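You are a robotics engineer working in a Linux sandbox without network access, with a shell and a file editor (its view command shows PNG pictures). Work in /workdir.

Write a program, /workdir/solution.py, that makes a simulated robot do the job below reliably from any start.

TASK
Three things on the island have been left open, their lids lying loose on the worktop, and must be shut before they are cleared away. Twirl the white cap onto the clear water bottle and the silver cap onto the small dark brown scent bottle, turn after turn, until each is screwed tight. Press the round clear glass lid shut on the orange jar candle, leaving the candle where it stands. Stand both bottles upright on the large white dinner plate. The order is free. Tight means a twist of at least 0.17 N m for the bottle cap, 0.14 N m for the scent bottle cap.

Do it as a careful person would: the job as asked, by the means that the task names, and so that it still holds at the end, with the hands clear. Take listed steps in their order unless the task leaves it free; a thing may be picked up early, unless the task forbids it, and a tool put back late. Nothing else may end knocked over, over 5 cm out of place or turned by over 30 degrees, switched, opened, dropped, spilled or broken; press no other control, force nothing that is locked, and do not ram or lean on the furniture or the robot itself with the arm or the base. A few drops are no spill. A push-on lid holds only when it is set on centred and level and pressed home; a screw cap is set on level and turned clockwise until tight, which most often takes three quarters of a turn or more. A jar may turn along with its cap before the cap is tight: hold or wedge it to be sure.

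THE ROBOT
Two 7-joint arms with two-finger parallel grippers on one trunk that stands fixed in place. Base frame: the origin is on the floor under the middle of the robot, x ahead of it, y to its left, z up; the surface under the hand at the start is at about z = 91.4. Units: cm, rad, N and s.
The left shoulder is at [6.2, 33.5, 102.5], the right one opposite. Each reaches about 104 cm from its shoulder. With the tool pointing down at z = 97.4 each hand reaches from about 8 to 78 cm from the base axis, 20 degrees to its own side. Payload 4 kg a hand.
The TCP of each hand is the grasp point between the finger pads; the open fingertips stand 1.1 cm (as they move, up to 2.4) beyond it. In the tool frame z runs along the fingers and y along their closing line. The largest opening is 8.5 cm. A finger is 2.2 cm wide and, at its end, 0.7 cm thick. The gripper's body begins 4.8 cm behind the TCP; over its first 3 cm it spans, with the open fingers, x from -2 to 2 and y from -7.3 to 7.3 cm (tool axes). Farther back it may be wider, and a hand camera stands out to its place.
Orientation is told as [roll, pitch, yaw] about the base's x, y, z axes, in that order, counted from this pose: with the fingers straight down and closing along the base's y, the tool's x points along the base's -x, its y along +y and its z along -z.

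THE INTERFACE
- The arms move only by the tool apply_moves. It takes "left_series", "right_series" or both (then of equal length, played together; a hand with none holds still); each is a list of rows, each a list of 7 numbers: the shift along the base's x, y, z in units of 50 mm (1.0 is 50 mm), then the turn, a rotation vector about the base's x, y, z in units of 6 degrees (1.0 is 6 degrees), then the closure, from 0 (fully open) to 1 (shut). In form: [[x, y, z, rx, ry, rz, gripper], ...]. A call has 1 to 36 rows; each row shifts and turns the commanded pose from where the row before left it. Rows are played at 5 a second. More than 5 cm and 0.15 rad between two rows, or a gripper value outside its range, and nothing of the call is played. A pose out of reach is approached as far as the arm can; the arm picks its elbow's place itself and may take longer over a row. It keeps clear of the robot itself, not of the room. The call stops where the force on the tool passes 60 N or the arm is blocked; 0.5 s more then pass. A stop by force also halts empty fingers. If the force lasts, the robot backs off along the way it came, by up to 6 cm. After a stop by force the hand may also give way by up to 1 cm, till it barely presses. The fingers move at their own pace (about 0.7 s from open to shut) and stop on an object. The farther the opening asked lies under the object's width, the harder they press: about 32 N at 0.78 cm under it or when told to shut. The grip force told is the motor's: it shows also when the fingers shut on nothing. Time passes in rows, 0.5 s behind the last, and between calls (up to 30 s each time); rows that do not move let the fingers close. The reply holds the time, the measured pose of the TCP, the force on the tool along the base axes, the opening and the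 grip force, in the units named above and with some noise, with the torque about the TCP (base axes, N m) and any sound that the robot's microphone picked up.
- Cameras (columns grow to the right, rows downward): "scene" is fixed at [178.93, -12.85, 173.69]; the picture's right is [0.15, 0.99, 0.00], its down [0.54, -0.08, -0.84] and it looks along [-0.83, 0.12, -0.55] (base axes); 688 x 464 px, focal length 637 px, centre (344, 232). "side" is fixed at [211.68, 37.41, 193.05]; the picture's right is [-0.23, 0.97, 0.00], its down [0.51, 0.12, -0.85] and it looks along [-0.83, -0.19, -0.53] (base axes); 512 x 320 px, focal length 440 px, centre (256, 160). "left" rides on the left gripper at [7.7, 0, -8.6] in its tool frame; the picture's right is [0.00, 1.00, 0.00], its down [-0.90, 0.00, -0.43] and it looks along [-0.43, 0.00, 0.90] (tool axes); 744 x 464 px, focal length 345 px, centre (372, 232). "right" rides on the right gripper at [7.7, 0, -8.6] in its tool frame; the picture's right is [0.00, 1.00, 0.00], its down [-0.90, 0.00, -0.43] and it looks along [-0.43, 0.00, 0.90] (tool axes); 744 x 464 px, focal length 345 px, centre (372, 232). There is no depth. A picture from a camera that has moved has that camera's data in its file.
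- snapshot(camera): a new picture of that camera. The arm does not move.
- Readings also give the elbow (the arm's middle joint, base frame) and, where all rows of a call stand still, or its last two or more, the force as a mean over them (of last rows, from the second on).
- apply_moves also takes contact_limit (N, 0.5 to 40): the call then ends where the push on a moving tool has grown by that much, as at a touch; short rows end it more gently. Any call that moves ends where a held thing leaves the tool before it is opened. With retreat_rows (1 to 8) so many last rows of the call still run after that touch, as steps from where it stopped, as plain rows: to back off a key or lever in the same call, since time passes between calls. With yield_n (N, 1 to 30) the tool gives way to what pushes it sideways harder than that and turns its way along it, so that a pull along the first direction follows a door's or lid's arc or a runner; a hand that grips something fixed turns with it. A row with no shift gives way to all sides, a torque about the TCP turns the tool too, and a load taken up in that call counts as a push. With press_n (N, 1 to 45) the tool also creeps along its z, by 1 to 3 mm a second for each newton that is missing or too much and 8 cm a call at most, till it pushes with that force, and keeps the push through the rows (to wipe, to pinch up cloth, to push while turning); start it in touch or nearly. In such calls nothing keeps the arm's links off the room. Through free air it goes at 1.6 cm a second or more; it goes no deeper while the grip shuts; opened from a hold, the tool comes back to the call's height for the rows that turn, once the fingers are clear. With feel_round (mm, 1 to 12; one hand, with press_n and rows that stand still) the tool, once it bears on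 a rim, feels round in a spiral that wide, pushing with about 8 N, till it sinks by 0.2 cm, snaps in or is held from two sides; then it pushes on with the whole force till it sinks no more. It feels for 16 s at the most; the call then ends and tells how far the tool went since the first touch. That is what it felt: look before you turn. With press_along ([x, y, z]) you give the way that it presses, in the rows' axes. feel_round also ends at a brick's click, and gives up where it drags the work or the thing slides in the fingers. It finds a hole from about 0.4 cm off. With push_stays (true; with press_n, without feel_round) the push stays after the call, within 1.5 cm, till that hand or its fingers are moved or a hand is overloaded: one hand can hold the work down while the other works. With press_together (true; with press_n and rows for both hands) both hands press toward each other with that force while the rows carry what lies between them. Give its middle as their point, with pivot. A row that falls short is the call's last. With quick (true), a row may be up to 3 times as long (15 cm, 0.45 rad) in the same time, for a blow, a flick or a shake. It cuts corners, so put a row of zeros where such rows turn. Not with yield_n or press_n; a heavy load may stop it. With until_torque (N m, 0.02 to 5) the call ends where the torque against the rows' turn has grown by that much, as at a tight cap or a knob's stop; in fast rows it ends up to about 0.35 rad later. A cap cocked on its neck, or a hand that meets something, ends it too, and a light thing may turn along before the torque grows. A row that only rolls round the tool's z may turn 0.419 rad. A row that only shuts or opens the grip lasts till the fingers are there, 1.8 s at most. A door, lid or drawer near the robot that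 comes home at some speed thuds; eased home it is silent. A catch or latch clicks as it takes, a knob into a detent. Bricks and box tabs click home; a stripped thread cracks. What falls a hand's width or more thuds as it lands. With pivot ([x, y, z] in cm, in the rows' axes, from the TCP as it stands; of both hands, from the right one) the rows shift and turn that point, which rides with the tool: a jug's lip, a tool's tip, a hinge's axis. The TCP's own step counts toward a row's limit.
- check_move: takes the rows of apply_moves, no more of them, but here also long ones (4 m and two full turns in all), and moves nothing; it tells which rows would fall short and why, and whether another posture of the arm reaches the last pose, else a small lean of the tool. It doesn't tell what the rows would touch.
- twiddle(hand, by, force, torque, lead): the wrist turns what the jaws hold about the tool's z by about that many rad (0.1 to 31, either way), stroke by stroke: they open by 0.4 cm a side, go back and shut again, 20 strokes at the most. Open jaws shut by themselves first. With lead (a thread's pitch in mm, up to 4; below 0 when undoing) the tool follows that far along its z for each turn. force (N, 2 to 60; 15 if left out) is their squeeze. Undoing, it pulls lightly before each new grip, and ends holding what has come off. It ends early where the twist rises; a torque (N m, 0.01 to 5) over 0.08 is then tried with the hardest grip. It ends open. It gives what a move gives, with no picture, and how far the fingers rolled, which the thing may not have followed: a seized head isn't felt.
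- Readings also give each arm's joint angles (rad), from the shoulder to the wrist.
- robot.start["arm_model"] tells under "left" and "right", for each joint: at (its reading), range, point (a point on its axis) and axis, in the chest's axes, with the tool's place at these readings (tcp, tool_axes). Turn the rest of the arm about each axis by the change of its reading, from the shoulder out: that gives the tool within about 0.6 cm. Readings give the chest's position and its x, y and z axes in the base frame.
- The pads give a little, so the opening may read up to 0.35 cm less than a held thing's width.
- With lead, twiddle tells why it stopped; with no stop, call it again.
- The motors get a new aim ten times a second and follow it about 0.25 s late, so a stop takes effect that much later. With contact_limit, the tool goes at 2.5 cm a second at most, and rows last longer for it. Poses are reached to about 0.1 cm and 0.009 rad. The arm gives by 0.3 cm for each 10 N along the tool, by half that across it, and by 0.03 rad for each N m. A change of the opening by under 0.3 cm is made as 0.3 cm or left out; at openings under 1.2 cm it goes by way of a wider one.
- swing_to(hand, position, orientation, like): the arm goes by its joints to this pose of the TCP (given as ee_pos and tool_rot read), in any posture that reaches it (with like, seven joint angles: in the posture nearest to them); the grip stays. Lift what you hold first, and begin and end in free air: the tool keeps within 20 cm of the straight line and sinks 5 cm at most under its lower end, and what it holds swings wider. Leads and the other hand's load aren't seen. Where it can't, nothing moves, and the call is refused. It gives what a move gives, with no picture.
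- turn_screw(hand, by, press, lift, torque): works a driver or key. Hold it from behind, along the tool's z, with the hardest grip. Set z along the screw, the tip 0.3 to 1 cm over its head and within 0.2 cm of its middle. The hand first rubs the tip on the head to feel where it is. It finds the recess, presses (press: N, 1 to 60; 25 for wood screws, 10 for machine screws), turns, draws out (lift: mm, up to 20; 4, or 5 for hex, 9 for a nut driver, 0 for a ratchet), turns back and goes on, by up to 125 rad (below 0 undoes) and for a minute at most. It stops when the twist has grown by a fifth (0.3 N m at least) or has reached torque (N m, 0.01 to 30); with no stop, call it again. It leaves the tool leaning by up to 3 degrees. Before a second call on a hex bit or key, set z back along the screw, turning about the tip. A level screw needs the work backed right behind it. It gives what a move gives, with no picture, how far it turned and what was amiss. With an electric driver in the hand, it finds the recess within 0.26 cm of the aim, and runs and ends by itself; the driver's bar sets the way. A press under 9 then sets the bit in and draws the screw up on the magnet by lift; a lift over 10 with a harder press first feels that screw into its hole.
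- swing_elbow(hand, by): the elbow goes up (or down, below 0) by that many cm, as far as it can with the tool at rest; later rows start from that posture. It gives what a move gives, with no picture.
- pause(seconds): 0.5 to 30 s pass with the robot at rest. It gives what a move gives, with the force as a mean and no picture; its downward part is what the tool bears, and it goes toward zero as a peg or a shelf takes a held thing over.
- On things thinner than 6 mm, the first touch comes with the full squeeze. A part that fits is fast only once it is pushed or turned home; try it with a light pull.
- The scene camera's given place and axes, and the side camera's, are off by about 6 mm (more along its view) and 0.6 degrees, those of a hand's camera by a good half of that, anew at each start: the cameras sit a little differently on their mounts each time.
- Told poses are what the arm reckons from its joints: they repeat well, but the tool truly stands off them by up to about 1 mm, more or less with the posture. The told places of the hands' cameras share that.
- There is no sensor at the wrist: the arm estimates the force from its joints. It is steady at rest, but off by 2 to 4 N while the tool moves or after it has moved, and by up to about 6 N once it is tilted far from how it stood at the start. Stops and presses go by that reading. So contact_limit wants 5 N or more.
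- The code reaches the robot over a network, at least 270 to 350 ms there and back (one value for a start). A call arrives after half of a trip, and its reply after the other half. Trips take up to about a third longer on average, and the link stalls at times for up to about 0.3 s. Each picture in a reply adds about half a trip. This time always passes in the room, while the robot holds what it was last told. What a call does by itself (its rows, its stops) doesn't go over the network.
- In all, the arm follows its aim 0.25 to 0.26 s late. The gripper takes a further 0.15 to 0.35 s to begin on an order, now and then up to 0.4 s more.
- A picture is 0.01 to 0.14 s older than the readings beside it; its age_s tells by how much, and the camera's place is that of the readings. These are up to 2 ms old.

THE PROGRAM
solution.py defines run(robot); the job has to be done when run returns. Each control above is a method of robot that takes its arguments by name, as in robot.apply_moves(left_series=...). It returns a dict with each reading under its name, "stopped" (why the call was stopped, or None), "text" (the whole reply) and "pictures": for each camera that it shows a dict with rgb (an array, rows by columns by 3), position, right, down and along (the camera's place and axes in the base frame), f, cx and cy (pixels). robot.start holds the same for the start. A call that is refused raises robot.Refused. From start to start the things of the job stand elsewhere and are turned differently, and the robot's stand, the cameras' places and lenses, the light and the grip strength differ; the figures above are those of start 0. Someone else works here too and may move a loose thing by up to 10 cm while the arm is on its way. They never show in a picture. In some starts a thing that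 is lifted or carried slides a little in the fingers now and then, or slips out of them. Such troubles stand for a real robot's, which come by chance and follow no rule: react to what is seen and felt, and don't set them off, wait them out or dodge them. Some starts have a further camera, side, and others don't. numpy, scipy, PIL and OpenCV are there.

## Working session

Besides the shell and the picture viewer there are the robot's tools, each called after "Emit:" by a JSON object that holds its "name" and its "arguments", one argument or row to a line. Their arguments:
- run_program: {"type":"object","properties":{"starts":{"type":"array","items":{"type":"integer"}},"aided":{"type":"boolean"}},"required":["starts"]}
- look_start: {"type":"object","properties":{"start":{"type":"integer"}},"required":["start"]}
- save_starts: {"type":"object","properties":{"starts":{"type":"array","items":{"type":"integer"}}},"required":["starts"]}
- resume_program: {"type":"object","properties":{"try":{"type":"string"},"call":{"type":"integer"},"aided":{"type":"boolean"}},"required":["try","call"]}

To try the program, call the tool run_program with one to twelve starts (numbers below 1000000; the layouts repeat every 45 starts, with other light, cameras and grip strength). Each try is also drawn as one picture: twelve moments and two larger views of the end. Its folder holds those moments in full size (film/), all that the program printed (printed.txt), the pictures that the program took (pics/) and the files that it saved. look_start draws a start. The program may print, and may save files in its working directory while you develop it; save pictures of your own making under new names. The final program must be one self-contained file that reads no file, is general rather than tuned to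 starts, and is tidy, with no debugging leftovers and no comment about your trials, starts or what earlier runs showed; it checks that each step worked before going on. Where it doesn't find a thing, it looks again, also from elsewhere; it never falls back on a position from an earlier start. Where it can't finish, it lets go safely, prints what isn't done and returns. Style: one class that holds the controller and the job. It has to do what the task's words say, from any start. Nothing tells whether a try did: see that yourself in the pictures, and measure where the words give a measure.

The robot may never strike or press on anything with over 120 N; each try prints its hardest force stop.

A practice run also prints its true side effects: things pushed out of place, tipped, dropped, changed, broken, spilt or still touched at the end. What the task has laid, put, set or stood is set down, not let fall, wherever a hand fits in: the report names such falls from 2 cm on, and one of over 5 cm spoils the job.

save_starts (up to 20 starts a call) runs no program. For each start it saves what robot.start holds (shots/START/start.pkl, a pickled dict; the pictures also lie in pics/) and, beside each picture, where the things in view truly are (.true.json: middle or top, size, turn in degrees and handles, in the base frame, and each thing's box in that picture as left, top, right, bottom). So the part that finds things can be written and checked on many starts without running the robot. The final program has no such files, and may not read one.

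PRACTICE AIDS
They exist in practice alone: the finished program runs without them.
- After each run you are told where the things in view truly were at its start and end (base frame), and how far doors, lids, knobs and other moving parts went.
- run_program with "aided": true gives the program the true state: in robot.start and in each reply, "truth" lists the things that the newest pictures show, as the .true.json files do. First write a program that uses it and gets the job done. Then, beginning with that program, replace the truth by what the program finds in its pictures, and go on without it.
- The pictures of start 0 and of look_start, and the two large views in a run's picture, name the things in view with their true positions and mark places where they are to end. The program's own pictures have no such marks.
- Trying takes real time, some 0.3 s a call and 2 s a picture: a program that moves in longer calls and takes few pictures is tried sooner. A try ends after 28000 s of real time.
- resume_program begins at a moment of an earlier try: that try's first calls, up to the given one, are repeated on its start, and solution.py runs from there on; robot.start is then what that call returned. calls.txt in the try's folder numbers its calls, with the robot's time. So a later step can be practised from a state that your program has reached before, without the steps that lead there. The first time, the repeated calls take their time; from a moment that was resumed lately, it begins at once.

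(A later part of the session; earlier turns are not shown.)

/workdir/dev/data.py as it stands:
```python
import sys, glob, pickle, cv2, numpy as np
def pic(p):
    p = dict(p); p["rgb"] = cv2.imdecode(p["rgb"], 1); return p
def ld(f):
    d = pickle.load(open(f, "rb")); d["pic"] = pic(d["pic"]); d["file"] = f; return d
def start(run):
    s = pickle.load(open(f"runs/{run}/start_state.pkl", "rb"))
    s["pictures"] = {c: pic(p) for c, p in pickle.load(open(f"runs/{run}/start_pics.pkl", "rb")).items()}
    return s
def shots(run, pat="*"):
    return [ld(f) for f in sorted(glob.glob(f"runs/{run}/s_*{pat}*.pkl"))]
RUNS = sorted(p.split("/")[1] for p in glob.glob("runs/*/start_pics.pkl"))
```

```bash
cd /workdir; grep -h "twiddle\|screwed" runs/012_start*/printed.txt | cut -c1-520 | head -12; echo; sed -n 1,140p runs/012_start6/printed.txt | cut -c1-260
```

```text
  #37 t=110 twiddle r {'by': 12.0, 'force': 15, 'torque': 0.32, 'lead': 3.0} p=[38.52, -20.88, 111.36] w=4.73 gf=0 F=[1.3, -1.0, -1.8] Tz=0.00 q=[0.4, 0.1, 0.1, 1.6, 0.0, 1.5, -0.7] fingers rolled: 4.643; strokes: 4; stopped: the twist at the wrist rose to the torque asked for (84s)
screwed [ 0.34 -0.37  0.93] 4.41]
  #134 t=328 twiddle l {'by': 12.0, 'force': 15, 'torque': 0.29000000000000004, 'lead': 3.0} p=[28.73, 2.97, 105.04] w=4.08 gf=0 F=[-1.2, -0.6, -0.3] Tz=0.12 q=[0.7, 0.2, -0.3, 1.7, 0.1, 1.3, 0.6] fingers rolled: 4.381; strokes: 4; stopped: the twist at the wrist rose to the torque asked for (73s)
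screwed [ 0.16 -0.07  1.4 ] 1.49]
  #59 t=140 twiddle r {'by': 12.0, 'force': 15, 'torque': 0.32, 'lead': 3.0} p=[41.48, 2.89, 111.21] w=4.64 gf=0 F=[-0.1, 0.2, -0.3] Tz=-0.08 q=[0.7, 0.5, -0.1, 1.0, 0.0, 1.6, -0.6] fingers rolled: 4.538; strokes: 4; stopped: the twist at the wrist rose to the torque asked for (87s)
screwed [0.34 0.22 0.8 ] .09]
  #45 t=132 twiddle r {'by': 12.0, 'force': 15, 'torque': 0.32, 'lead': 3.0} p=[36.19, -1.06, 111.51] w=4.73 gf=0 F=[0.4, 2.1, 0.1] Tz=0.11 q=[0.6, 0.3, -0.4, 1.3, 0.1, 1.6, -0.8] fingers rolled: 4.381; strokes: 4; stopped: the twist at the wrist rose to the torque asked for (85s)
screwed [ 0.12 -0.07  0.89] 142.5]
  #107 t=290 twiddle l {'by': 12.0, 'force': 15, 'torque': 0.29000000000000004, 'lead': 3.0} p=[45.75, 2.06, 105.08] w=4.07 gf=0 F=[1.8, 1.2, -0.3] Tz=0.05 q=[0.4, 0.5, -0.5, 1.2, 0.2, 1.5, 0.5] fingers rolled: 4.608; strokes: 4; stopped: the twist at the wrist rose to the torque asked for (76s)
screwed [ 0.14 -0.15  1.43] 134.0]
  #37 t=102 twiddle r {'by': 12.0, 'force': 15, 'torque': 0.32, 'lead': 3.0} p=[35.96, -25.62, 111.35] w=4.64 gf=0 F=[-0.5, 0.9, 1.4] Tz=-0.11 q=[0.3, -0.0, 0.0, 1.7, 0.0, 1.5, -0.7] fingers rolled: 4.643; strokes: 4; stopped: the twist at the wrist rose to the torque asked for (77s)
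screwed [ 0.11 -0.09  0.94] 4.6]

  #1 t=5 apply_moves l  p=[42.04, 17.93, 134.07] w=8.53 gf=0 F=[1.5, -0.5, 0.6] Tz=0.19 q=[0.4, -0.0, -0.0, 1.0, 0.1, 1.7, -0.2]  (6s)
  #3 t=8 apply_moves l  p=[68.03, 12.08, 130.9] w=8.53 gf=0 F=[1.2, 0.1, -0.5] Tz=0.20 q=[0.4, 0.3, 0.0, 0.9, 0.1, 1.2, -0.1]  (3s)
  #5 t=12 swing_to l  p=[29.12, 60.62, 128.36] w=8.53 gf=0 F=[0.7, 2.0, 1.5] Tz=0.20 q=[-0.7, -0.0, 0.1, 1.1, 0.0, 1.8, 0.0]  (6s)
  #6 t=18 apply_moves r  p=[41.87, -17.98, 134.06] w=8.53 gf=0 F=[-1.0, 1.9, -0.7] Tz=-0.16 q=[0.4, -0.0, -0.0, 1.1, 0.1, 1.7, -0.2]  (6s)
  #8 t=21 apply_moves r  p=[67.98, -11.99, 131.1] w=8.53 gf=0 F=[0.9, 0.9, -0.9] Tz=-0.13 q=[0.4, 0.3, -0.0, 0.9, 0.1, 1.1, -0.1]  (4s)
{'scent bottle': [54.9, 20.1, 91.4], 'jar candle': [64.9, -22.3, 91.4], 'dinner plate': [96.4, 23.6, 91.4], 'water bottle': [49.5, -10.1, 91.4], 'silver cap': [47.2, 15.0, 91.4], 'white cap': [47.2, -25.0, 91.4], 'glass lid': [80.0, -25.0, 91.4]}
  #12 t=27 swing_to r  p=[29.19, -60.57, 128.35] w=8.53 gf=0 F=[-0.7, 2.4, 0.5] Tz=0.11 q=[-0.7, -0.0, 0.2, 1.1, 0.0, 1.8, -0.0]  (6s)
  #13 t=34 swing_to l  p=[46.63, -7.3, 124.32] w=8.53 gf=0 F=[-0.4, 3.8, -1.6] Tz=-0.17 q=[0.7, -0.0, -0.1, 2.1, 0.0, -0.3, -0.0]  (7s)
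  #16 t=37 apply_moves l  p=[46.58, -7.25, 100.6] w=8.53 gf=0 F=[0.8, 0.5, -0.7] Tz=0.22 q=[0.8, 0.6, -0.0, 2.4, 0.0, -1.3, 0.0]  (3s)
  #18 t=40 apply_moves l  p=[49.6, -10.19, 99.07] w=8.53 gf=0 F=[1.2, 2.2, -0.8] Tz=-0.17 q=[0.8, 0.6, -0.0, 2.3, -0.0, -1.2, 0.0]  (2s)
  #19 t=41 apply_moves l  p=[49.54, -10.03, 98.96] w=8.53 gf=0 F=[0.3, 1.8, -0.6] Tz=-0.01 q=[0.8, 0.7, 0.0, 2.3, 0.0, -1.2, -0.0]  (1s)
  #20 t=43 apply_moves l  p=[49.47, -10.01, 99.01] w=5.88 gf=26 F=[0.1, 2.6, -0.4] Tz=-0.08 q=[0.8, 0.7, 0.0, 2.3, 0.0, -1.2, -0.0]  (5s)
   true water bottle [49.6, -10.2, 100.6] yaw 30.0 tilt 0 [91.4, 109.7] in tool [1.6, 0.05, -0.08]
  #22 t=47 apply_moves r  p=[47.15, -25.13, 124.49] w=8.53 gf=0 F=[-0.7, 0.6, -1.1] Tz=0.06 q=[-0.1, 0.2, -0.4, 1.0, 0.1, 1.8, -0.1]  (7s)
  #23 t=49 apply_moves r  p=[47.11, -25.01, 124.47] w=4.93 gf=0 F=[-0.8, 0.9, -0.8] Tz=0.10 q=[-0.1, 0.2, -0.4, 1.0, 0.1, 1.8, -0.1]  (6s)
  #26 t=53 apply_moves r  p=[47.22, -25.02, 97.35] w=4.93 gf=0 F=[-2.2, 0.7, 0.8] Tz=0.08 q=[-0.1, 0.4, -0.4, 1.7, 0.1, 1.1, -0.1]  (6s)
  #28 t=55 apply_moves r  p=[47.14, -25.02, 94.11] w=4.93 gf=0 F=[-0.2, 0.9, 2.0] Tz=0.00 q=[-0.1, 0.4, -0.3, 1.7, 0.2, 1.0, -0.1]  (4s)
  #29 t=56 apply_moves r  p=[47.18, -24.97, 93.96] w=4.93 gf=0 F=[-0.7, 0.7, 1.6] Tz=0.11 q=[-0.1, 0.4, -0.3, 1.7, 0.2, 1.0, -0.2]  (2s)
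  #30 t=58 apply_moves r  p=[47.18, -24.98, 93.96] w=3.13 gf=32 F=[-0.9, 0.0, 1.0] Tz=0.12 q=[-0.1, 0.4, -0.3, 1.7, 0.2, 1.0, -0.1]  (6s)
  #31 t=62 apply_moves r  p=[46.93, -11.44, 115.3] w=3.13 gf=31 F=[-0.4, -1.3, -1.1] Tz=0.15 q=[0.2, 0.4, -0.5, 1.0, 0.2, 1.7, -0.1]  (11s)
   true water bottle [49.6, -10.2, 100.6] yaw 30.0 tilt 0 [91.4, 109.7] in tool [2.94, 0.21, 14.7]
   true white cap [46.9, -11.5, 113.4] yaw -74.0 tilt 0 [112.8, 114.0] in tool [-0.05, 0.05, 1.9]
MISS [-0.15  0.01  0.  ]
  #33 t=64 apply_moves r  p=[49.48, -10.17, 112.7] w=3.13 gf=31 F=[-1.1, 2.0, 0.9] Tz=0.13 q=[0.2, 0.5, -0.4, 1.0, 0.2, 1.7, -0.1]  (7s)
   true white cap [49.4, -10.1, 110.8] yaw -74.0 tilt 0 [110.2, 111.4] in tool [-0.04, -0.09, 1.9]
   true water bottle [49.6, -10.2, 100.6] yaw 30.0 tilt 0 [91.4, 109.7] in tool [0.09, 0.14, 12.1]
  #35 t=67 apply_moves r {'contact_limit': 6.0} p=[49.5, -10.09, 112.24] w=3.13 gf=31 F=[1.1, 2.6, 1.7] Tz=0.21 q=[0.2, 0.5, -0.4, 1.0, 0.2, 1.7, -0.1] stopped in row 6 (right hand): touch (7s)
sunk [-0.02 -0.04 -0.04]
  #36 t=76 apply_moves r {'press_n': 8, 'feel_round': 4} p=[49.49, -10.45, 111.6] w=3.13 gf=32 F=[0.1, 2.0, 1.3] Tz=0.07 q=[0.2, 0.5, -0.4, 1.1, 0.2, 1.6, -0.1] the right tool went since the first touch: [0.07, -0.34, -0.61]; stopped in row 3 (right hand): it 
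sunk [-0.01  0.32  0.6 ]
   true white cap [49.5, -10.4, 109.7] yaw -74.0 tilt 1 [109.0, 110.3] in tool [0.04, -0.02, 1.9]
   true water bottle [49.4, -10.4, 100.6] yaw 30.0 tilt 0 [91.4, 109.7] in tool [-0.03, 0.05, 11.0]
  #38 t=106 twiddle r {'by': 12.0, 'force': 15, 'torque': 0.32, 'lead': 3.0} p=[49.52, -10.45, 111.34] w=4.62 gf=0 F=[-0.3, 0.9, 0.2] Tz=0.12 q=[0.4, 0.4, -0.2, 1.1, 0.1, 1.6, -0.7] fingers rolled: 4.363; strokes: 4; stopped: the twist at the wrist rose to the
   true white cap [49.6, -10.4, 109.4] yaw 11.0 tilt 1 [108.8, 110.1] in tool [0.08, -0.03, 1.94]
   true water bottle [49.4, -10.4, 100.6] yaw 25.0 tilt 1 [91.4, 109.9] in tool [-0.07, 0.15, 10.74]
screwed [-0.04  0.32  0.86] .61]
chest position: [-0.01, -0.0, 102.47]
chest axes: [[1.0, 0.0, 0.0], [0.0, 1.0, 0.0], [0.0, 0.0, 1.0]]
fingers rolled: 4.363
strokes: 4
stopped: the twist at the wrist rose to the torque asked for
  #40 t=108 apply_moves r  p=[49.51, -10.48, 115.33] w=4.62 gf=0 F=[0.6, 1.4, -1.0] Tz=-0.05 q=[0.4, 0.4, -0.2, 0.9, 0.1, 1.7, -0.7]  (5s)
  #41 t=109 apply_moves r  p=[49.52, -10.51, 124.41] w=4.62 gf=0 F=[-0.6, 1.4, -2.6] Tz=-0.05 q=[0.4, 0.4, -0.2, 0.8, 0.1, 1.8, -0.7]  (4s)
  #42 t=113 swing_to r  p=[29.15, -60.6, 128.45] w=4.62 gf=0 F=[-0.2, 2.4, 0.5] Tz=0.14 q=[-0.7, -0.0, 0.1, 1.1, 0.0, 1.8, 0.0]  (11s)
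  #43 t=119 apply_moves l  p=[82.54, 11.02, 105.69] w=5.88 gf=20 F=[0.2, 0.8, -1.5] Tz=0.07 q=[0.3, 0.7, 0.1, 1.7, 0.2, -0.6, -0.2]  (18s)
   true water bottle [82.8, 10.9, 107.5] yaw 52.0 tilt 2 [98.2, 116.8] in tool [1.83, 0.03, -0.08]
  #47 t=124 apply_moves l  p=[99.92, 22.17, 105.71] w=5.88 gf=20 F=[1.8, 1.0, 0.2] Tz=0.03 q=[0.2, 1.0, 0.1, 1.0, 0.2, -0.2, -0.3]  (10s)
   true water bottle [100.2, 22.1, 107.5] yaw 65.0 tilt 2 [98.2, 116.7] in tool [1.81, 0.02, -0.07]
  #51 t=127 apply_moves l  p=[100.07, 22.19, 102.06] w=5.88 gf=20 F=[0.9, 1.2, -0.6] Tz=0.24 q=[0.2, 1.1, 0.2, 1.0, 0.1, -0.3, -0.3]  (5s)
  #52 t=130 apply_moves l {'contact_limit': 6.0} p=[100.11, 22.21, 99.49] w=5.88 gf=20 F=[1.4, 1.1, 0.4] Tz=0.23 q=[0.2, 1.1, 0.2, 1.0, 0.1, -0.4, -0.3] stopped in row 11 (left hand): touch (10s)
  #53 t=132 apply_moves l  p=[100.11, 22.21, 99.47] w=8.53 gf=0 F=[1.0, 1.1, -0.3] Tz=0.22 q=[0.2, 1.1, 0.2, 1.0, 0.1, -0.4, -0.3]  (4s)
  #54 t=134 apply_moves l  p=[96.05, 22.6, 101.06] w=8.53 gf=0 F=[3.4, 2.2, -0.3] Tz=-0.12 q=[0.2, 1.0, 0.2, 1.2, 0.1, -0.5, -0.3]  (3s)
   true water bottle [100.2, 21.8, 101.2] yaw 66.0 tilt 0 [92.0, 110.3] in tool [0.93, 0.33, 4.11]
  #56 t=137 apply_moves l  p=[96.11, 22.54, 124.32] w=8.53 gf=0 F=[1.9, 2.0, 0.6] Tz=0.01 q=[0.1, 0.8, -0.1, 0.9, 0.3, 0.1, -0.3]  (4s)
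  #57 t=147 swing_to l  p=[29.16, 60.51, 128.4] w=8.53 gf=0 F=[2.7, 1.0, 0.2] Tz=0.21 q=[-0.7, -0.0, 0.1, 1.1, -0.0, 1.8, 0.0]  (11s)
  #58 t=154 swing_to r  p=[50.42, 13.53, 124.38] w=4.62 gf=0 F=[2.2, -1.7, 0.3] Tz=0.04 q=[0.6, 0.2, -0.1, 1.9, 0.9, -0.4, -0.8]  (9s)
  #59 t=155 apply_moves r  p=[50.44, 13.51, 124.39] w=7.45 gf=0 F=[2.1, -1.6, 0.4] Tz=0.03 q=[0.6, 0.2, -0.1, 1.9, 0.9, -0.4, -0.8]  (2s)
  #62 t=159 apply_moves r  p=[50.44, 13.35, 98.46] w=7.45 gf=0 F=[1.0, -0.5, 0.9] Tz=-0.25 q=[0.8, 0.7, 0.1, 2.2, 0.4, -1.2, -0.2]  (4s)
  #64 t=161 apply_moves r  p=[54.86, 20.21, 96.92] w=7.45 gf=0 F=[2.0, -1.7, 0.5] Tz=-0.19 q=[0.8, 0.8, 0.1, 1.9, 0.3, -1.0, -0.2]  (4s)
  #65 t=164 apply_moves r  p=[54.9, 20.16, 96.97] w=4.39 gf=31 F=[2.9, -1.7, 0.3] Tz=-0.11 q=[0.8, 0.8, 0.1, 1.9, 0.3, -1.0, -0.2]  (3s)
  #66 t=166 apply_moves r  p=[55.27, 6.93, 99.44] w=4.39 gf=32 F=[0.5, 1.4, -1.1] Tz=-0.43 q=[0.8, 0.7, 0.2, 2.3, 0.0, -1.1, -0.1]  (6s)
   true scent bottle [55.2, 6.9, 99.8] yaw -141.0 tilt 2 [93.5, 106.1] in tool [0.34, -0.02, -0.14]
  #70 t=171 apply_moves r {'contact_limit': 6.0} p=[55.25, 7.02, 97.32] w=4.39 gf=31 F=[1.4, 0.4, 2.5] Tz=-0.18 q=[0.8, 0.7, 0.2, 2.3, 0.0, -1.2, -0.1] stopped in row 10 (right hand): touch (6s)
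  #71 t=172 apply_moves r  p=[55.24, 7.02, 97.31] w=7.48 gf=0 F=[1.7, 0.4, 2.1] Tz=-0.13 q=[0.8, 0.7, 0.2, 2.3, 0.0, -1.2, -0.1]  (6s)
  #72 t=174 apply_moves r  p=[52.08, 4.47, 98.86] w=7.48 gf=0 F=[2.1, -0.4, -1.5] Tz=-0.17 q=[0.8, 0.6, 0.2, 2.4, 0.0, -1.3, -0.1]  (6s)
   true scent bottle [55.3, 7.0, 97.6] yaw -141.0 tilt 0 [91.4, 103.8] in tool [-0.45, 0.06, 4.26]
  #74 t=178 apply_moves r  p=[52.18, 4.48, 124.35] w=7.48 gf=0 F=[0.7, -1.7, 0.4] Tz=-0.09 q=[0.8, 0.0, 0.2, 2.0, 0.0, -0.3, -0.0]  (9s)
  #75 t=180 apply_moves r  p=[52.07, 4.46, 124.46] w=7.48 gf=0 F=[2.5, -0.7, 0.8] Tz=-0.08 q=[0.8, 0.0, 0.2, 2.0, 0.0, -0.3, -0.0]  (6s)
  #78 t=183 apply_moves r  p=[52.01, 4.29, 98.38] w=7.48 gf=0 F=[0.1, -1.4, 3.3] Tz=-0.03 q=[0.8, 0.7, 0.2, 2.4, 0.0, -1.3, -0.1]  (8s)
  #80 t=185 apply_moves r  p=[55.33, 7.0, 96.96] w=7.48 gf=0 F=[-0.6, -2.0, 1.8] Tz=-0.10 q=[0.8, 0.7, 0.2, 2.3, 0.0, -1.2, -0.2]  (7s)
  #81 t=187 apply_moves r  p=[55.33, 7.02, 97.0] w=4.39 gf=32 F=[0.0, -1.1, 2.3] Tz=-0.12 q=[0.8, 0.7, 0.2, 2.3, 0.0, -1.2, -0.2]  (6s)
   true scent bottle [55.3, 7.0, 97.6] yaw -141.0 tilt 0 [91.4, 103.8] in tool [0.58, -0.01, -0.15]
  #83 t=194 swing_to l  p=[47.25, 14.99, 124.4] w=8.53 gf=0 F=[2.5, 0.0, 0.5] Tz=0.16 q=[0.4, 0.3, 0.0, 0.9, -0.0, 1.8, -1.7]  (13s)
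  #84 t=195 apply_moves l  p=[47.25, 14.98, 124.41] w=4.52 gf=0 F=[2.1, 0.4, 0.6] Tz=0.14 q=[0.4, 0.2, 0.0, 0.9, -0.0, 1.8, -1.7]  (4s)
  #87 t=199 apply_moves l  p=[47.11, 14.96, 97.49] w=4.52 gf=0 F=[1.8, -1.1, -1.3] Tz=0.18 q=[0.4, 0.4, 0.0, 1.6, -0.0, 1.2, -1.7]  (5s)
  #89 t=201 apply_moves l  p=[47.28, 15.05, 94.07] w=4.52 gf=0 F=[1.9, -0.3, 0.7] Tz=0.18 q=[0.4, 0.4, 0.0, 1.7, -0.0, 1.0, -1.7]  (4s)
  #90 t=203 apply_moves l  p=[47.27, 15.04, 94.1] w=2.69 gf=31 F=[2.0, 0.4, 0.1] Tz=0.17 q=[0.4, 0.4, 0.0, 1.7, -0.0, 1.0, -1.7]  (5s)
  #91 t=208 apply_moves l  p=[52.64, 8.46, 109.36] w=2.69 gf=31 F=[1.4, 0.2, -0.9] Tz=-0.03 q=[0.3, 0.6, -0.4, 1.0, 0.2, 1.6, -0.1]  (13s)
   true scent bottle [55.3, 7.0, 97.6] yaw -141.0 tilt 0 [91.4, 103.8] in tool [2.98, -0.01, 11.78]
   true silver cap [52.6, 8.5, 107.5] yaw 165.0 tilt 1 [106.7, 108.3] in tool [-0.06, -0.02, 1.86]
MISS [-0.06  0.23  0.  ]
  #93 t=210 apply_moves l  p=[55.31, 7.19, 106.99] w=2.69 gf=32 F=[1.8, -0.3, 1.8] Tz=0.16 q=[0.3, 0.6, -0.4, 0.9, 0.2, 1.6, -0.1]  (6s)
   true silver cap [55.3, 7.2, 105.1] yaw 165.0 tilt 1 [104.3, 106.0] in tool [-0.02, -0.01, 1.89]
   true scent bottle [55.3, 7.0, 97.6] yaw -141.0 tilt 0 [91.4, 103.8] in tool [0.03, 0.13, 9.39]
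  #95 t=214 apply_moves l {'contact_limit': 6.0} p=[55.23, 7.09, 105.41] w=2.69 gf=31 F=[2.9, -1.2, 1.5] Tz=0.05 q=[0.3, 0.6, -0.4, 1.0, 0.2, 1.6, -0.1] stopped in row 11 (left hand): touch (8s)
sunk [0.05 0.1  1.05]
   true silver cap [55.2, 7.1, 103.5] yaw 164.0 tilt 0 [102.7, 104.4] in tool [-0.04, -0.01, 1.91]
   true scent bottle [55.2, 7.1, 97.6] yaw -141.0 tilt 0 [91.4, 103.8] in tool [-0.09, -0.05, 7.81]
  #97 t=244 twiddle l {'by': 12.0, 'force': 15, 'torque': 0.29000000000000004, 'lead': 3.0} p=[55.24, 7.15, 105.19] w=4.08 gf=0 F=[1.0, 1.1, 0.5] Tz=0.13 q=[0.3, 0.6, -0.4, 1.0, 0.2, 1.6, 0.6] fingers rolled: 4.712; strokes: 4; stopped: the twist at the wrist 
   true silver cap [55.2, 7.1, 103.2] yaw -106.0 tilt 0 [102.4, 104.0] in tool [0.03, 0.04, 1.99]
   true scent bottle [55.2, 7.1, 97.6] yaw -141.0 tilt 0 [91.4, 103.8] in tool [0.02, 0.02, 7.59]
screwed [0.04 0.04 1.27] .69]
chest position: [-0.01, -0.0, 102.47]
chest axes: [[1.0, 0.0, 0.0], [0.0, 1.0, 0.0], [0.0, 0.0, 1.0]]
fingers rolled: 4.712
strokes: 4
stopped: the twist at the wrist rose to the torque asked for
  #99 t=246 apply_moves l  p=[55.2, 7.03, 109.15] w=4.08 gf=0 F=[1.9, -0.5, -0.7] Tz=0.05 q=[0.3, 0.7, -0.4, 0.8, 0.2, 1.7, 0.6]  (4s)
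  #100 t=248 apply_moves l  p=[55.26, 7.11, 124.37] w=4.08 gf=0 F=[1.8, -0.3, -0.3] Tz=0.17 q=[0.3, 0.4, -0.4, 0.8, 0.2, 1.6, 0.6]  (4s)
  #101 t=252 apply_moves l  p=[29.1, 60.61, 128.44] w=4.08 gf=0 F=[2.1, 0.3, 1.0] Tz=0.28 q=[-0.5, -0.0, 0.4, 1.1, 0.0, 1.8, 0.0]  (11s)
  #102 t=253 apply_moves r  p=[55.24, 7.1, 96.96] w=7.48 gf=0 F=[0.8, -1.3, 0.8] Tz=-0.02 q=[0.8, 0.7, 0.2, 2.3, 0.0, -1.2, -0.1]  (5s)
  #103 t=255 apply_moves r  p=[52.22, 4.56, 98.47] w=7.48 gf=0 F=[1.6, 0.0, 0.1] Tz=-0.33 q=[0.8, 0.7, 0.2, 2.4, 0.0, -1.3, -0.1]  (4s)
   true scent bottle [55.2, 7.1, 97.6] yaw -141.0 tilt 0 [91.4, 103.8] in tool [-0.1, -0.07, 4.01]
  #105 t=258 apply_moves r  p=[52.12, 4.52, 124.49] w=7.48 gf=0 F=[0.8, -1.6, -0.5] Tz=-0.25 q=[0.8, 0.0, 0.2, 2.0, 0.1, -0.3, -0.1]  (5s)
  #106 t=263 apply_moves r  p=[29.18, -60.52, 128.32] w=7.48 gf=0 F=[-2.5, 1.0, 1.2] Tz=0.24 q=[-0.8, -0.0, 0.1, 1.1, -0.0, 1.8, 0.0]  (15s)
  #107 t=274 swing_to l  p=[48.99, 2.04, 124.43] w=4.08 gf=0 F=[2.3, 0.6, -2.5] Tz=0.44 q=[1.2, 0.6, -0.0, 1.2, -1.8, -1.8, 1.3]  (32s)
  #108 t=276 apply_moves l  p=[49.01, 2.04, 124.42] w=7.48 gf=0 F=[2.5, 0.6, -2.4] Tz=0.46 q=[1.2, 0.6, -0.0, 1.2, -1.8, -1.8, 1.3]  (5s)
  #111 t=279 apply_moves l  p=[49.02, 2.02, 98.27] w=7.48 gf=0 F=[1.9, 1.2, -0.5] Tz=0.48 q=[1.2, 0.9, -0.0, 1.5, -1.9, -1.6, 0.7]  (8s)
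  #113 t=282 apply_moves l  p=[55.24, 7.16, 97.12] w=7.48 gf=0 F=[1.9, 1.1, -0.9] Tz=0.49 q=[1.0, 0.9, -0.0, 1.6, -1.8, -1.5, 0.6]  (7s)
  #114 t=283 apply_moves l  p=[55.15, 7.04, 96.86] w=7.48 gf=0 F=[3.6, 2.0, -1.6] Tz=0.51 q=[1.1, 0.9, -0.0, 1.6, -1.8, -1.5, 0.6]  (3s)
  #115 t=285 apply_moves l  p=[55.18, 7.06, 96.84] w=4.39 gf=31 F=[3.8, 1.8, -1.0] Tz=0.56 q=[1.0, 0.9, -0.0, 1.6, -1.8, -1.5, 0.6]  (5s)
  #116 t=289 apply_moves l  p=[77.29, 16.78, 103.57] w=4.39 gf=32 F=[1.1, 0.0, -2.5] Tz=0.43 q=[0.6, 0.7, 0.1, 1.7, -1.0, -0.9, 0.5]  (12s)
   true scent bottle [77.3, 16.8, 104.4] yaw -167.0 tilt 0 [98.2, 110.6] in tool [0.82, -0.02, -0.15]
  #120 t=294 apply_moves l  p=[92.56, 23.64, 103.64] w=4.39 gf=31 F=[0.9, 1.5, -2.6] Tz=0.09 q=[0.0, 0.9, -0.1, 1.4, -0.1, -0.5, 0.1]  (9s)
   true scent bottle [92.6, 23.6, 104.4] yaw 174.0 tilt 0 [98.2, 110.6] in tool [0.75, 0.04, -0.1]
  #124 t=297 apply_moves l  p=[92.52, 23.59, 100.05] w=4.39 gf=32 F=[1.3, 2.9, -3.3] Tz=-0.01 q=[0.0, 0.9, -0.1, 1.4, -0.0, -0.6, 0.1]  (5s)
  #125 t=300 apply_moves l {'contact_limit': 6.0} p=[92.53, 23.63, 97.46] w=4.39 gf=32 F=[1.4, 0.7, 1.0] Tz=0.24 q=[0.0, 1.0, -0.1, 1.4, -0.0, -0.6, 0.1] stopped in row 12 (left hand): touch (10s)
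  #126 t=301 apply_moves l  p=[92.53, 23.62, 97.47] w=7.48 gf=0 F=[1.0, 0.5, 1.2] Tz=0.28 q=[0.0, 1.0, -0.1, 1.4, -0.0, -0.6, 0.1]  (4s)
  #127 t=304 apply_moves l  p=[84.52, 24.55, 99.0] w=7.48 gf=0 F=[1.1, 0.4, -0.8] Tz=0.14 q=[0.0, 0.8, -0.1, 1.7, -0.0, -0.8, 0.1]  (4s)
   true scent bottle [92.6, 23.6, 98.2] yaw 174.0 tilt 0 [92.0, 104.4] in tool [0.78, 0.07, 8.14]
  #129 t=306 apply_moves l  p=[84.53, 24.56, 124.24] w=7.48 gf=0 F=[3.0, 1.6, -1.7] Tz=0.03 q=[0.1, 0.5, -0.1, 1.4, -0.1, -0.1, 0.1]  (3s)
  #130 t=313 swing_to l  p=[29.13, 60.6, 128.42] w=7.48 gf=0 F=[1.7, 0.4, 1.1] Tz=0.16 q=[-0.7, -0.0, 0.2, 1.1, 0.0, 1.8, 0.0]  (9s)
  #131 t=316 swing_to r  p=[59.47, -23.22, 121.4] w=7.48 gf=0 F=[-0.6, -0.1, 0.1] Tz=0.01 q=[0.2, 0.1, -0.0, 1.4, 0.0, 1.0, 0.0]  (5s)
  #132 t=318 apply_moves r  p=[59.45, -23.26, 121.42] w=8.53 gf=0 F=[-0.5, -0.1, 0.3] Tz=0.00 q=[0.2, 0.1, -0.0, 1.4, 0.0, 1.0, 0.0]  (2s)
  #134 t=320 apply_moves r  p=[74.4, -25.71, 121.45] w=8.53 gf=0 F=[0.5, 0.9, -0.2] Tz=-0.12 q=[0.1, 0.5, 0.0, 0.8, -0.0, 1.2, 0.0]  (2s)
  #136 t=323 apply_moves r  p=[72.62, -30.29, 124.5] w=8.53 gf=0 F=[-0.7, -1.1, 0.7] Tz=-0.26 q=[-0.3, 0.4, -0.1, 1.2, -0.8, 1.0, -0.4]  (4s)
  #137 t=326 apply_moves r  p=[72.68, -30.4, 124.4] w=3.16 gf=0 F=[-0.1, -0.6, 0.4] Tz=-0.30 q=[-0.3, 0.4, -0.1, 1.2, -0.8, 1.0, -0.4]  (2s)
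  #140 t=329 apply_moves r  p=[72.65, -30.27, 97.99] w=3.16 gf=0 F=[-0.6, 0.6, 1.2] Tz=-0.38 q=[-0.5, 0.7, -0.4, 1.7, -1.4, 0.5, 0.5]  (3s)
  #142 t=331 apply_moves r  p=[73.81, -29.52, 94.98] w=3.16 gf=0 F=[0.1, -0.3, 1.4] Tz=-0.06 q=[-0.5, 0.7, -0.4, 1.7, -1.5, 0.5, 0.6]  (2s)
  #143 t=332 apply_moves r  p=[73.88, -29.48, 94.77] w=3.16 gf=0 F=[-1.4, 0.0, 1.5] Tz=-0.27 q=[-0.5, 0.7, -0.4, 1.7, -1.4, 0.5, 0.6]  (1s)
  #144 t=336 apply_moves r  p=[76.35, -27.72, 95.83] w=3.16 gf=0 F=[0.1, 0.7, -1.0] Tz=-0.29 q=[-0.6, 0.9, -0.5, 1.7, -1.9, 0.6, 1.2]  (7s)
  #145 t=338 apply_moves r  p=[76.35, -27.74, 95.81] w=1.05 gf=32 F=[-0.2, 0.9, 1.1] Tz=-0.34 q=[-0.6, 0.9, -0.5, 1.7, -1.9, 0.6, 1.2]  (2s)
   true glass lid [81.5, -24.0, 93.4] yaw -89.0 tilt 15 [90.5, 96.3] in tool [-0.0, 0.33, 6.8]
  #147 t=341 apply_moves r  p=[75.88, -28.01, 99.82] w=1.05 gf=32 F=[1.1, 0.6, -0.1] Tz=-0.36 q=[-0.6, 1.0, -0.5, 1.8, -2.0, 1.0, 1.4]  (6s)
  #148 t=344 apply_moves r  p=[59.95, -26.51, 106.86] w=1.05 gf=32 F=[1.1, 0.3, -1.0] Tz=-0.30 q=[-0.8, 0.7, -0.6, 2.2, -2.0, 1.1, 1.5]  (7s)
   true glass lid [65.1, -22.1, 105.9] yaw -85.0 tilt 5 [104.2, 107.6] in tool [-0.02, 0.98, 6.78]
MISS [0.08 0.   0.2 ]
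  #153 t=348 apply_moves r  p=[59.49, -26.8, 105.36] w=1.05 gf=32 F=[2.5, -0.4, 1.2] Tz=-0.17 q=[-0.8, 0.7, -0.6, 2.2, -2.0, 1.1, 1.5]  (2s)
  #154 t=348 apply_moves r  p=[59.63, -26.74, 105.49] w=1.05 gf=32 F=[1.6, -0.3, 0.7] Tz=-0.27 q=[-0.8, 0.7, -0.6, 2.2, -2.0, 1.1, 1.5]  (2s)
  #155 t=350 apply_moves r  p=[59.51, -26.8, 105.47] w=1.05 gf=32 F=[1.9, 0.6, 1.2] Tz=-0.35 q=[-0.8, 0.7, -0.6, 2.2, -2.0, 1.1, 1.5]  (2s)
```

```bash
cd /workdir; sed -n 141,200p runs/012_start6/printed.txt | cut -c1-280; ls runs/012_start6 | head -100; cat dev/views.py; grep -n "SLIDE\|MOVED\|Setback" runs/01[12]*/printed.txt | cut -c1-200
```

```text
   true glass lid [64.6, -22.4, 104.5] yaw -85.0 tilt 5 [102.8, 106.2] in tool [-0.06, 0.96, 6.73]
   true jar candle [64.9, -22.3, 97.1] yaw 163.0 tilt 0 [91.4, 102.7] in tool [0.05, 8.36, 7.03]
  #157 t=353 apply_moves r {'contact_limit': 6.0} p=[59.57, -26.73, 103.82] w=1.05 gf=32 F=[3.5, 0.0, 5.5] Tz=-0.40 q=[-0.8, 0.8, -0.5, 2.2, -2.0, 1.2, 1.6]  (5s)
lid sunk [-0.03 -0.03  0.93]
   true glass lid [64.7, -22.3, 103.0] yaw -85.0 tilt 4 [101.5, 104.5] in tool [-0.08, 0.88, 6.77]
   true jar candle [64.8, -22.3, 97.1] yaw 163.0 tilt 0 [91.4, 102.7] in tool [-0.03, 6.78, 6.8]
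  #159 t=355 apply_moves r  p=[59.46, -26.78, 103.93] w=1.67 gf=0 F=[2.1, -0.7, 3.0] Tz=-0.25 q=[-0.8, 0.8, -0.5, 2.2, -2.0, 1.2, 1.6]  (3s)
  #160 t=358 apply_moves r  p=[57.24, -28.67, 104.15] w=1.67 gf=0 F=[1.4, 1.1, 1.8] Tz=-0.37 q=[-0.9, 0.8, -0.5, 2.3, -1.9, 1.2, 1.6]  (3s)
   true glass lid [64.8, -22.3, 102.8] yaw -86.0 tilt 0 [101.7, 103.9] in tool [-0.01, 1.44, 9.87]
   true jar candle [64.8, -22.3, 97.1] yaw 163.0 tilt 0 [91.4, 102.7] in tool [-0.03, 7.14, 9.82]
  #162 t=359 apply_moves r  p=[57.38, -28.74, 110.18] w=1.67 gf=0 F=[1.1, -0.7, 0.4] Tz=-0.16 q=[-1.0, 0.6, -0.6, 2.2, -1.9, 1.2, 1.3]  (1s)
  #163 t=361 apply_moves r  p=[57.32, -28.65, 124.4] w=1.67 gf=0 F=[-0.2, 0.7, 1.5] Tz=-0.58 q=[-1.1, 0.2, -0.7, 2.1, -1.8, 1.1, 0.7]  (2s)
  #164 t=367 swing_to r  p=[65.58, -22.19, 124.38] w=1.67 gf=0 F=[-1.4, 1.5, -1.0] Tz=-0.26 q=[0.2, 0.4, -0.0, 0.9, 0.0, 1.4, -0.0]  (6s)
  #165 t=369 apply_moves r  p=[65.57, -22.17, 124.37] w=8.53 gf=0 F=[-0.6, 3.0, 0.9] Tz=-0.27 q=[0.2, 0.4, -0.0, 0.9, 0.0, 1.4, -0.0]  (3s)
  #168 t=372 apply_moves r  p=[65.54, -22.16, 112.41] w=8.53 gf=0 F=[-0.7, 1.4, 0.3] Tz=0.03 q=[0.2, 0.6, -0.0, 0.8, 0.0, 1.6, -0.0]  (2s)
   true glass lid [64.8, -22.3, 102.8] yaw -86.0 tilt 0 [101.7, 103.9] in tool [-2.44, -0.01, 9.32]
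   true jar candle [64.8, -22.3, 97.1] yaw 163.0 tilt 0 [91.4, 102.7] in tool [-3.45, -0.02, 14.93]
  #170 t=374 apply_moves r  p=[65.56, -22.19, 112.33] w=0.00 gf=26 F=[-0.1, 0.9, -0.1] Tz=0.00 q=[0.2, 0.6, -0.0, 0.8, 0.0, 1.6, -0.0]  (3s)
  #171 t=376 apply_moves r  p=[65.58, -22.18, 107.82] w=0.00 gf=26 F=[-2.0, 2.0, 1.7] Tz=-0.01 q=[0.2, 0.6, -0.0, 0.9, 0.0, 1.4, -0.0]  (2s)
  #172 t=379 apply_moves r {'contact_limit': 6.0} p=[65.61, -22.18, 106.45] w=0.00 gf=26 F=[-0.9, 2.0, 1.9] Tz=0.05 q=[0.2, 0.6, -0.0, 1.0, 0.0, 1.4, -0.0] heard: snap; stopped in row 12 (right hand): touch (5s)
touch [0.06 0.   0.12] True
  #173 t=381 apply_moves r {'press_n': 14, 'press_along': [0, 0, -1]} p=[65.59, -22.18, 106.44] w=0.00 gf=22 F=[-1.7, 1.5, 13.8] Tz=0.04 q=[0.2, 0.6, -0.0, 1.0, 0.0, 1.4, -0.0]  (4s)
  #174 t=383 apply_moves r  p=[65.54, -22.19, 111.26] w=0.00 gf=26 F=[-0.7, 1.2, 0.9] Tz=0.08 q=[0.2, 0.6, -0.0, 0.8, 0.0, 1.6, -0.0]  (3s)
   true glass lid [64.8, -22.3, 102.8] yaw -86.0 tilt 0 [101.7, 103.9] in tool [-2.1, -0.04, 8.23]
   true jar candle [64.8, -22.3, 97.1] yaw 163.0 tilt 0 [91.4, 102.7] in tool [-3.02, -0.05, 13.85]
  #176 t=385 apply_moves r  p=[65.48, -22.21, 124.43] w=0.00 gf=25 F=[-0.5, 1.3, 0.6] Tz=-0.04 q=[0.2, 0.4, -0.0, 0.9, 0.0, 1.4, -0.0]  (2s)
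The job is done.
                                                                                                                                                                                                                                                                                        
calls.txt
film
film.png
pics
printed.txt
s_002_left_survey.pkl
s_004_left_survey.pkl
s_007_right_survey.pkl
s_009_right_survey.pkl
s_010_scene_survey.pkl
s_011_side_survey.pkl
s_014_left_watch.pkl
s_015_scene_watch.pkl
s_017_left_confirm-water-bottle.pkl
s_021_left_note-water-bottle.pkl
s_024_right_watch.pkl
s_025_scene_watch.pkl
s_027_right_confirm-white-cap.pkl
s_032_right_note-water-bottle.pkl
s_034_right_note-white-cap.pkl
s_037_right_note-white-cap.pkl
s_039_right_note-white-cap.pkl
s_044_left_watch.pkl
s_045_scene_watch.pkl
s_046_left_note-water-bottle.pkl
s_048_left_watch.pkl
s_049_scene_watch.pkl
s_050_left_note-water-bottle.pkl
s_055_left_note-water-bottle.pkl
s_060_right_watch.pkl
s_061_scene_watch.pkl
s_063_right_confirm-scent-bottle.pkl
s_067_right_watch.pkl
s_068_scene_watch.pkl
s_069_right_note-scent-bottle.pkl
s_073_right_note-scent-bottle.pkl
s_076_right_watch.pkl
s_077_scene_watch.pkl
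s_079_right_confirm-scent-bottle.pkl
s_082_right_note-scent-bottle.pkl
s_085_left_watch.pkl
s_086_scene_watch.pkl
s_088_left_confirm-silver-cap.pkl
s_092_left_note-scent-bottle.pkl
s_094_left_note-silver-cap.pkl
s_096_left_note-silver-cap.pkl
s_098_left_note-silver-cap.pkl
s_104_right_note-scent-bottle.pkl
s_109_left_watch.pkl
s_110_scene_watch.pkl
s_112_left_confirm-scent-bottle.pkl
s_117_left_watch.pkl
s_118_scene_watch.pkl
s_119_left_note-scent-bottle.pkl
s_121_left_watch.pkl
s_122_scene_watch.pkl
s_123_left_note-scent-bottle.pkl
s_128_left_note-scent-bottle.pkl
s_133_right_confirm-jar-candle.pkl
s_135_right_confirm-glass-lid.pkl
s_138_right_watch.pkl
s_139_scene_watch.pkl
s_141_right_confirm-glass-lid.pkl
s_146_right_note-glass-lid.pkl
s_149_right_watch.pkl
s_150_scene_watch.pkl
s_151_right_confirm-jar-candle.pkl
s_152_right_note-glass-lid.pkl
s_156_right_note-glass-lid.pkl
s_158_right_note-glass-lid.pkl
s_161_right_note-glass-lid.pkl
s_166_right_watch.pkl
s_167_scene_watch.pkl
s_169_right_note-glass-lid.pkl
s_175_right_note-glass-lid.pkl
solution.py
start_pics.pkl
start_state.pkl
import sys; sys.path.insert(0, "dev")
from data import *
import see
from see import *
from scipy.spatial.transform import Rotation
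Pose = namedtuple("Pose", "p R")
OFF = pickle.load(open("dev/offsets.pkl", "rb"))
def pose(state, hand):
    return Pose(np.array(state[f"{hand}_ee_pos"]), Rotation.from_euler("xyz", state[f"{hand}_tool_rot"]).as_matrix() @ np.diag([-1., 1, -1]))
def mk(run, camera, picture, state):
    v = view_of(picture, OFF.get((run, camera), np.zeros(6)))
    hand = camera in ("left", "right")
    clear = finger_mask(v, picture["rgb"].shape[:2], pose(state, camera) if hand else None, min(state[f"{camera}_opening"], 8.53) if hand else 0)
    return v._replace(edges=edge_maps(picture["rgb"], clear))
def view(d): return mk(d["file"].split("/")[1], d["camera"], d["pic"], d["state"])
def foot(t): return np.array([*t["centre"][:2], t["foot_top_z"][0]])
def draw(d, v, things, gain=1.3):
    im = cv2.convertScaleAbs(np.ascontiguousarray(d["pic"]["rgb"][:, :, ::-1]), alpha=gain)
    im[v.edges[0][..., 2] < 0.5, 2] = 90
    for name, f, yaw in things:
        for p in project(v, outline(v, solids(name, yaw), f)[0]):
            cv2.circle(im, tuple(np.round(np.clip(p, -9, 999)).astype(int)), 1, (0, 255, 0), -1)
    return cv2.resize(im, (744, 464))
def sheet(ims, n):
    while len(ims) % n: ims.append(ims[0] * 0)
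    cv2.imwrite("view/a.png", np.vstack([np.hstack(ims[i:i + n]) for i in range(0, len(ims), n)]))
if __name__ == "__main__":
    ims = []
    for f in sys.argv[1:]:
        d = ld(f); v = view(d)
        ims.append(draw(d, v, [(n, foot(t), np.radians(t["yaw"])) for n, t in d["truth"].items()]))
        e = v.edges[0]; ims.append(cv2.resize(cv2.applyColorMap((np.hypot(e[..., 0], e[..., 1]) * 255).astype(np.uint8), cv2.COLORMAP_BONE), (744, 464)))
    sheet(ims, 2)
runs/011_start18/printed.txt:57:MOVED water bottle [89.4 21.5 92.3] [87.9 20.7 92. ] tilt 0 t 168.0
runs/011_start36/printed.txt:101:MOVED dinner plate [88.6 18.2 91.4] [101.1  20.5  91.4] tilt 0 t 279.1
runs/011_start36/printed.txt:102:MOVED water bottle [92.8 17.6 92. ] [105.2  19.3  92. ] tilt 0 t 279.1
runs/012_start1/printed.txt:45:MOVED jar candle [44.6  6.9 91.4] [47.1 11.6 91.4] tilt 0 t 123.5
runs/012_start1/printed.txt:46:Setback: ['jar candle'] has moved
runs/012_start20/printed.txt:65:SLIDE water bottle -0.68 1
runs/012_start20/printed.txt:68:Setback: the water bottle found nothing to stand on
runs/012_start20/printed.txt:87:Setback: the left hand does not hold the scent bottle as it should
runs/012_start22/printed.txt:169:Setback: the right hand did not arrive: it fell short
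runs/012_start41/printed.txt:150:Setback: the right hand did not arrive: it fell short
runs/012_start9/printed.txt:63:SLIDE water bottle -0.41 2
runs/012_start9/printed.txt:66:Setback: the water bottle found nothing to stand on
runs/012_start9/printed.txt:85:SLIDE scent bottle 2.91 0
```

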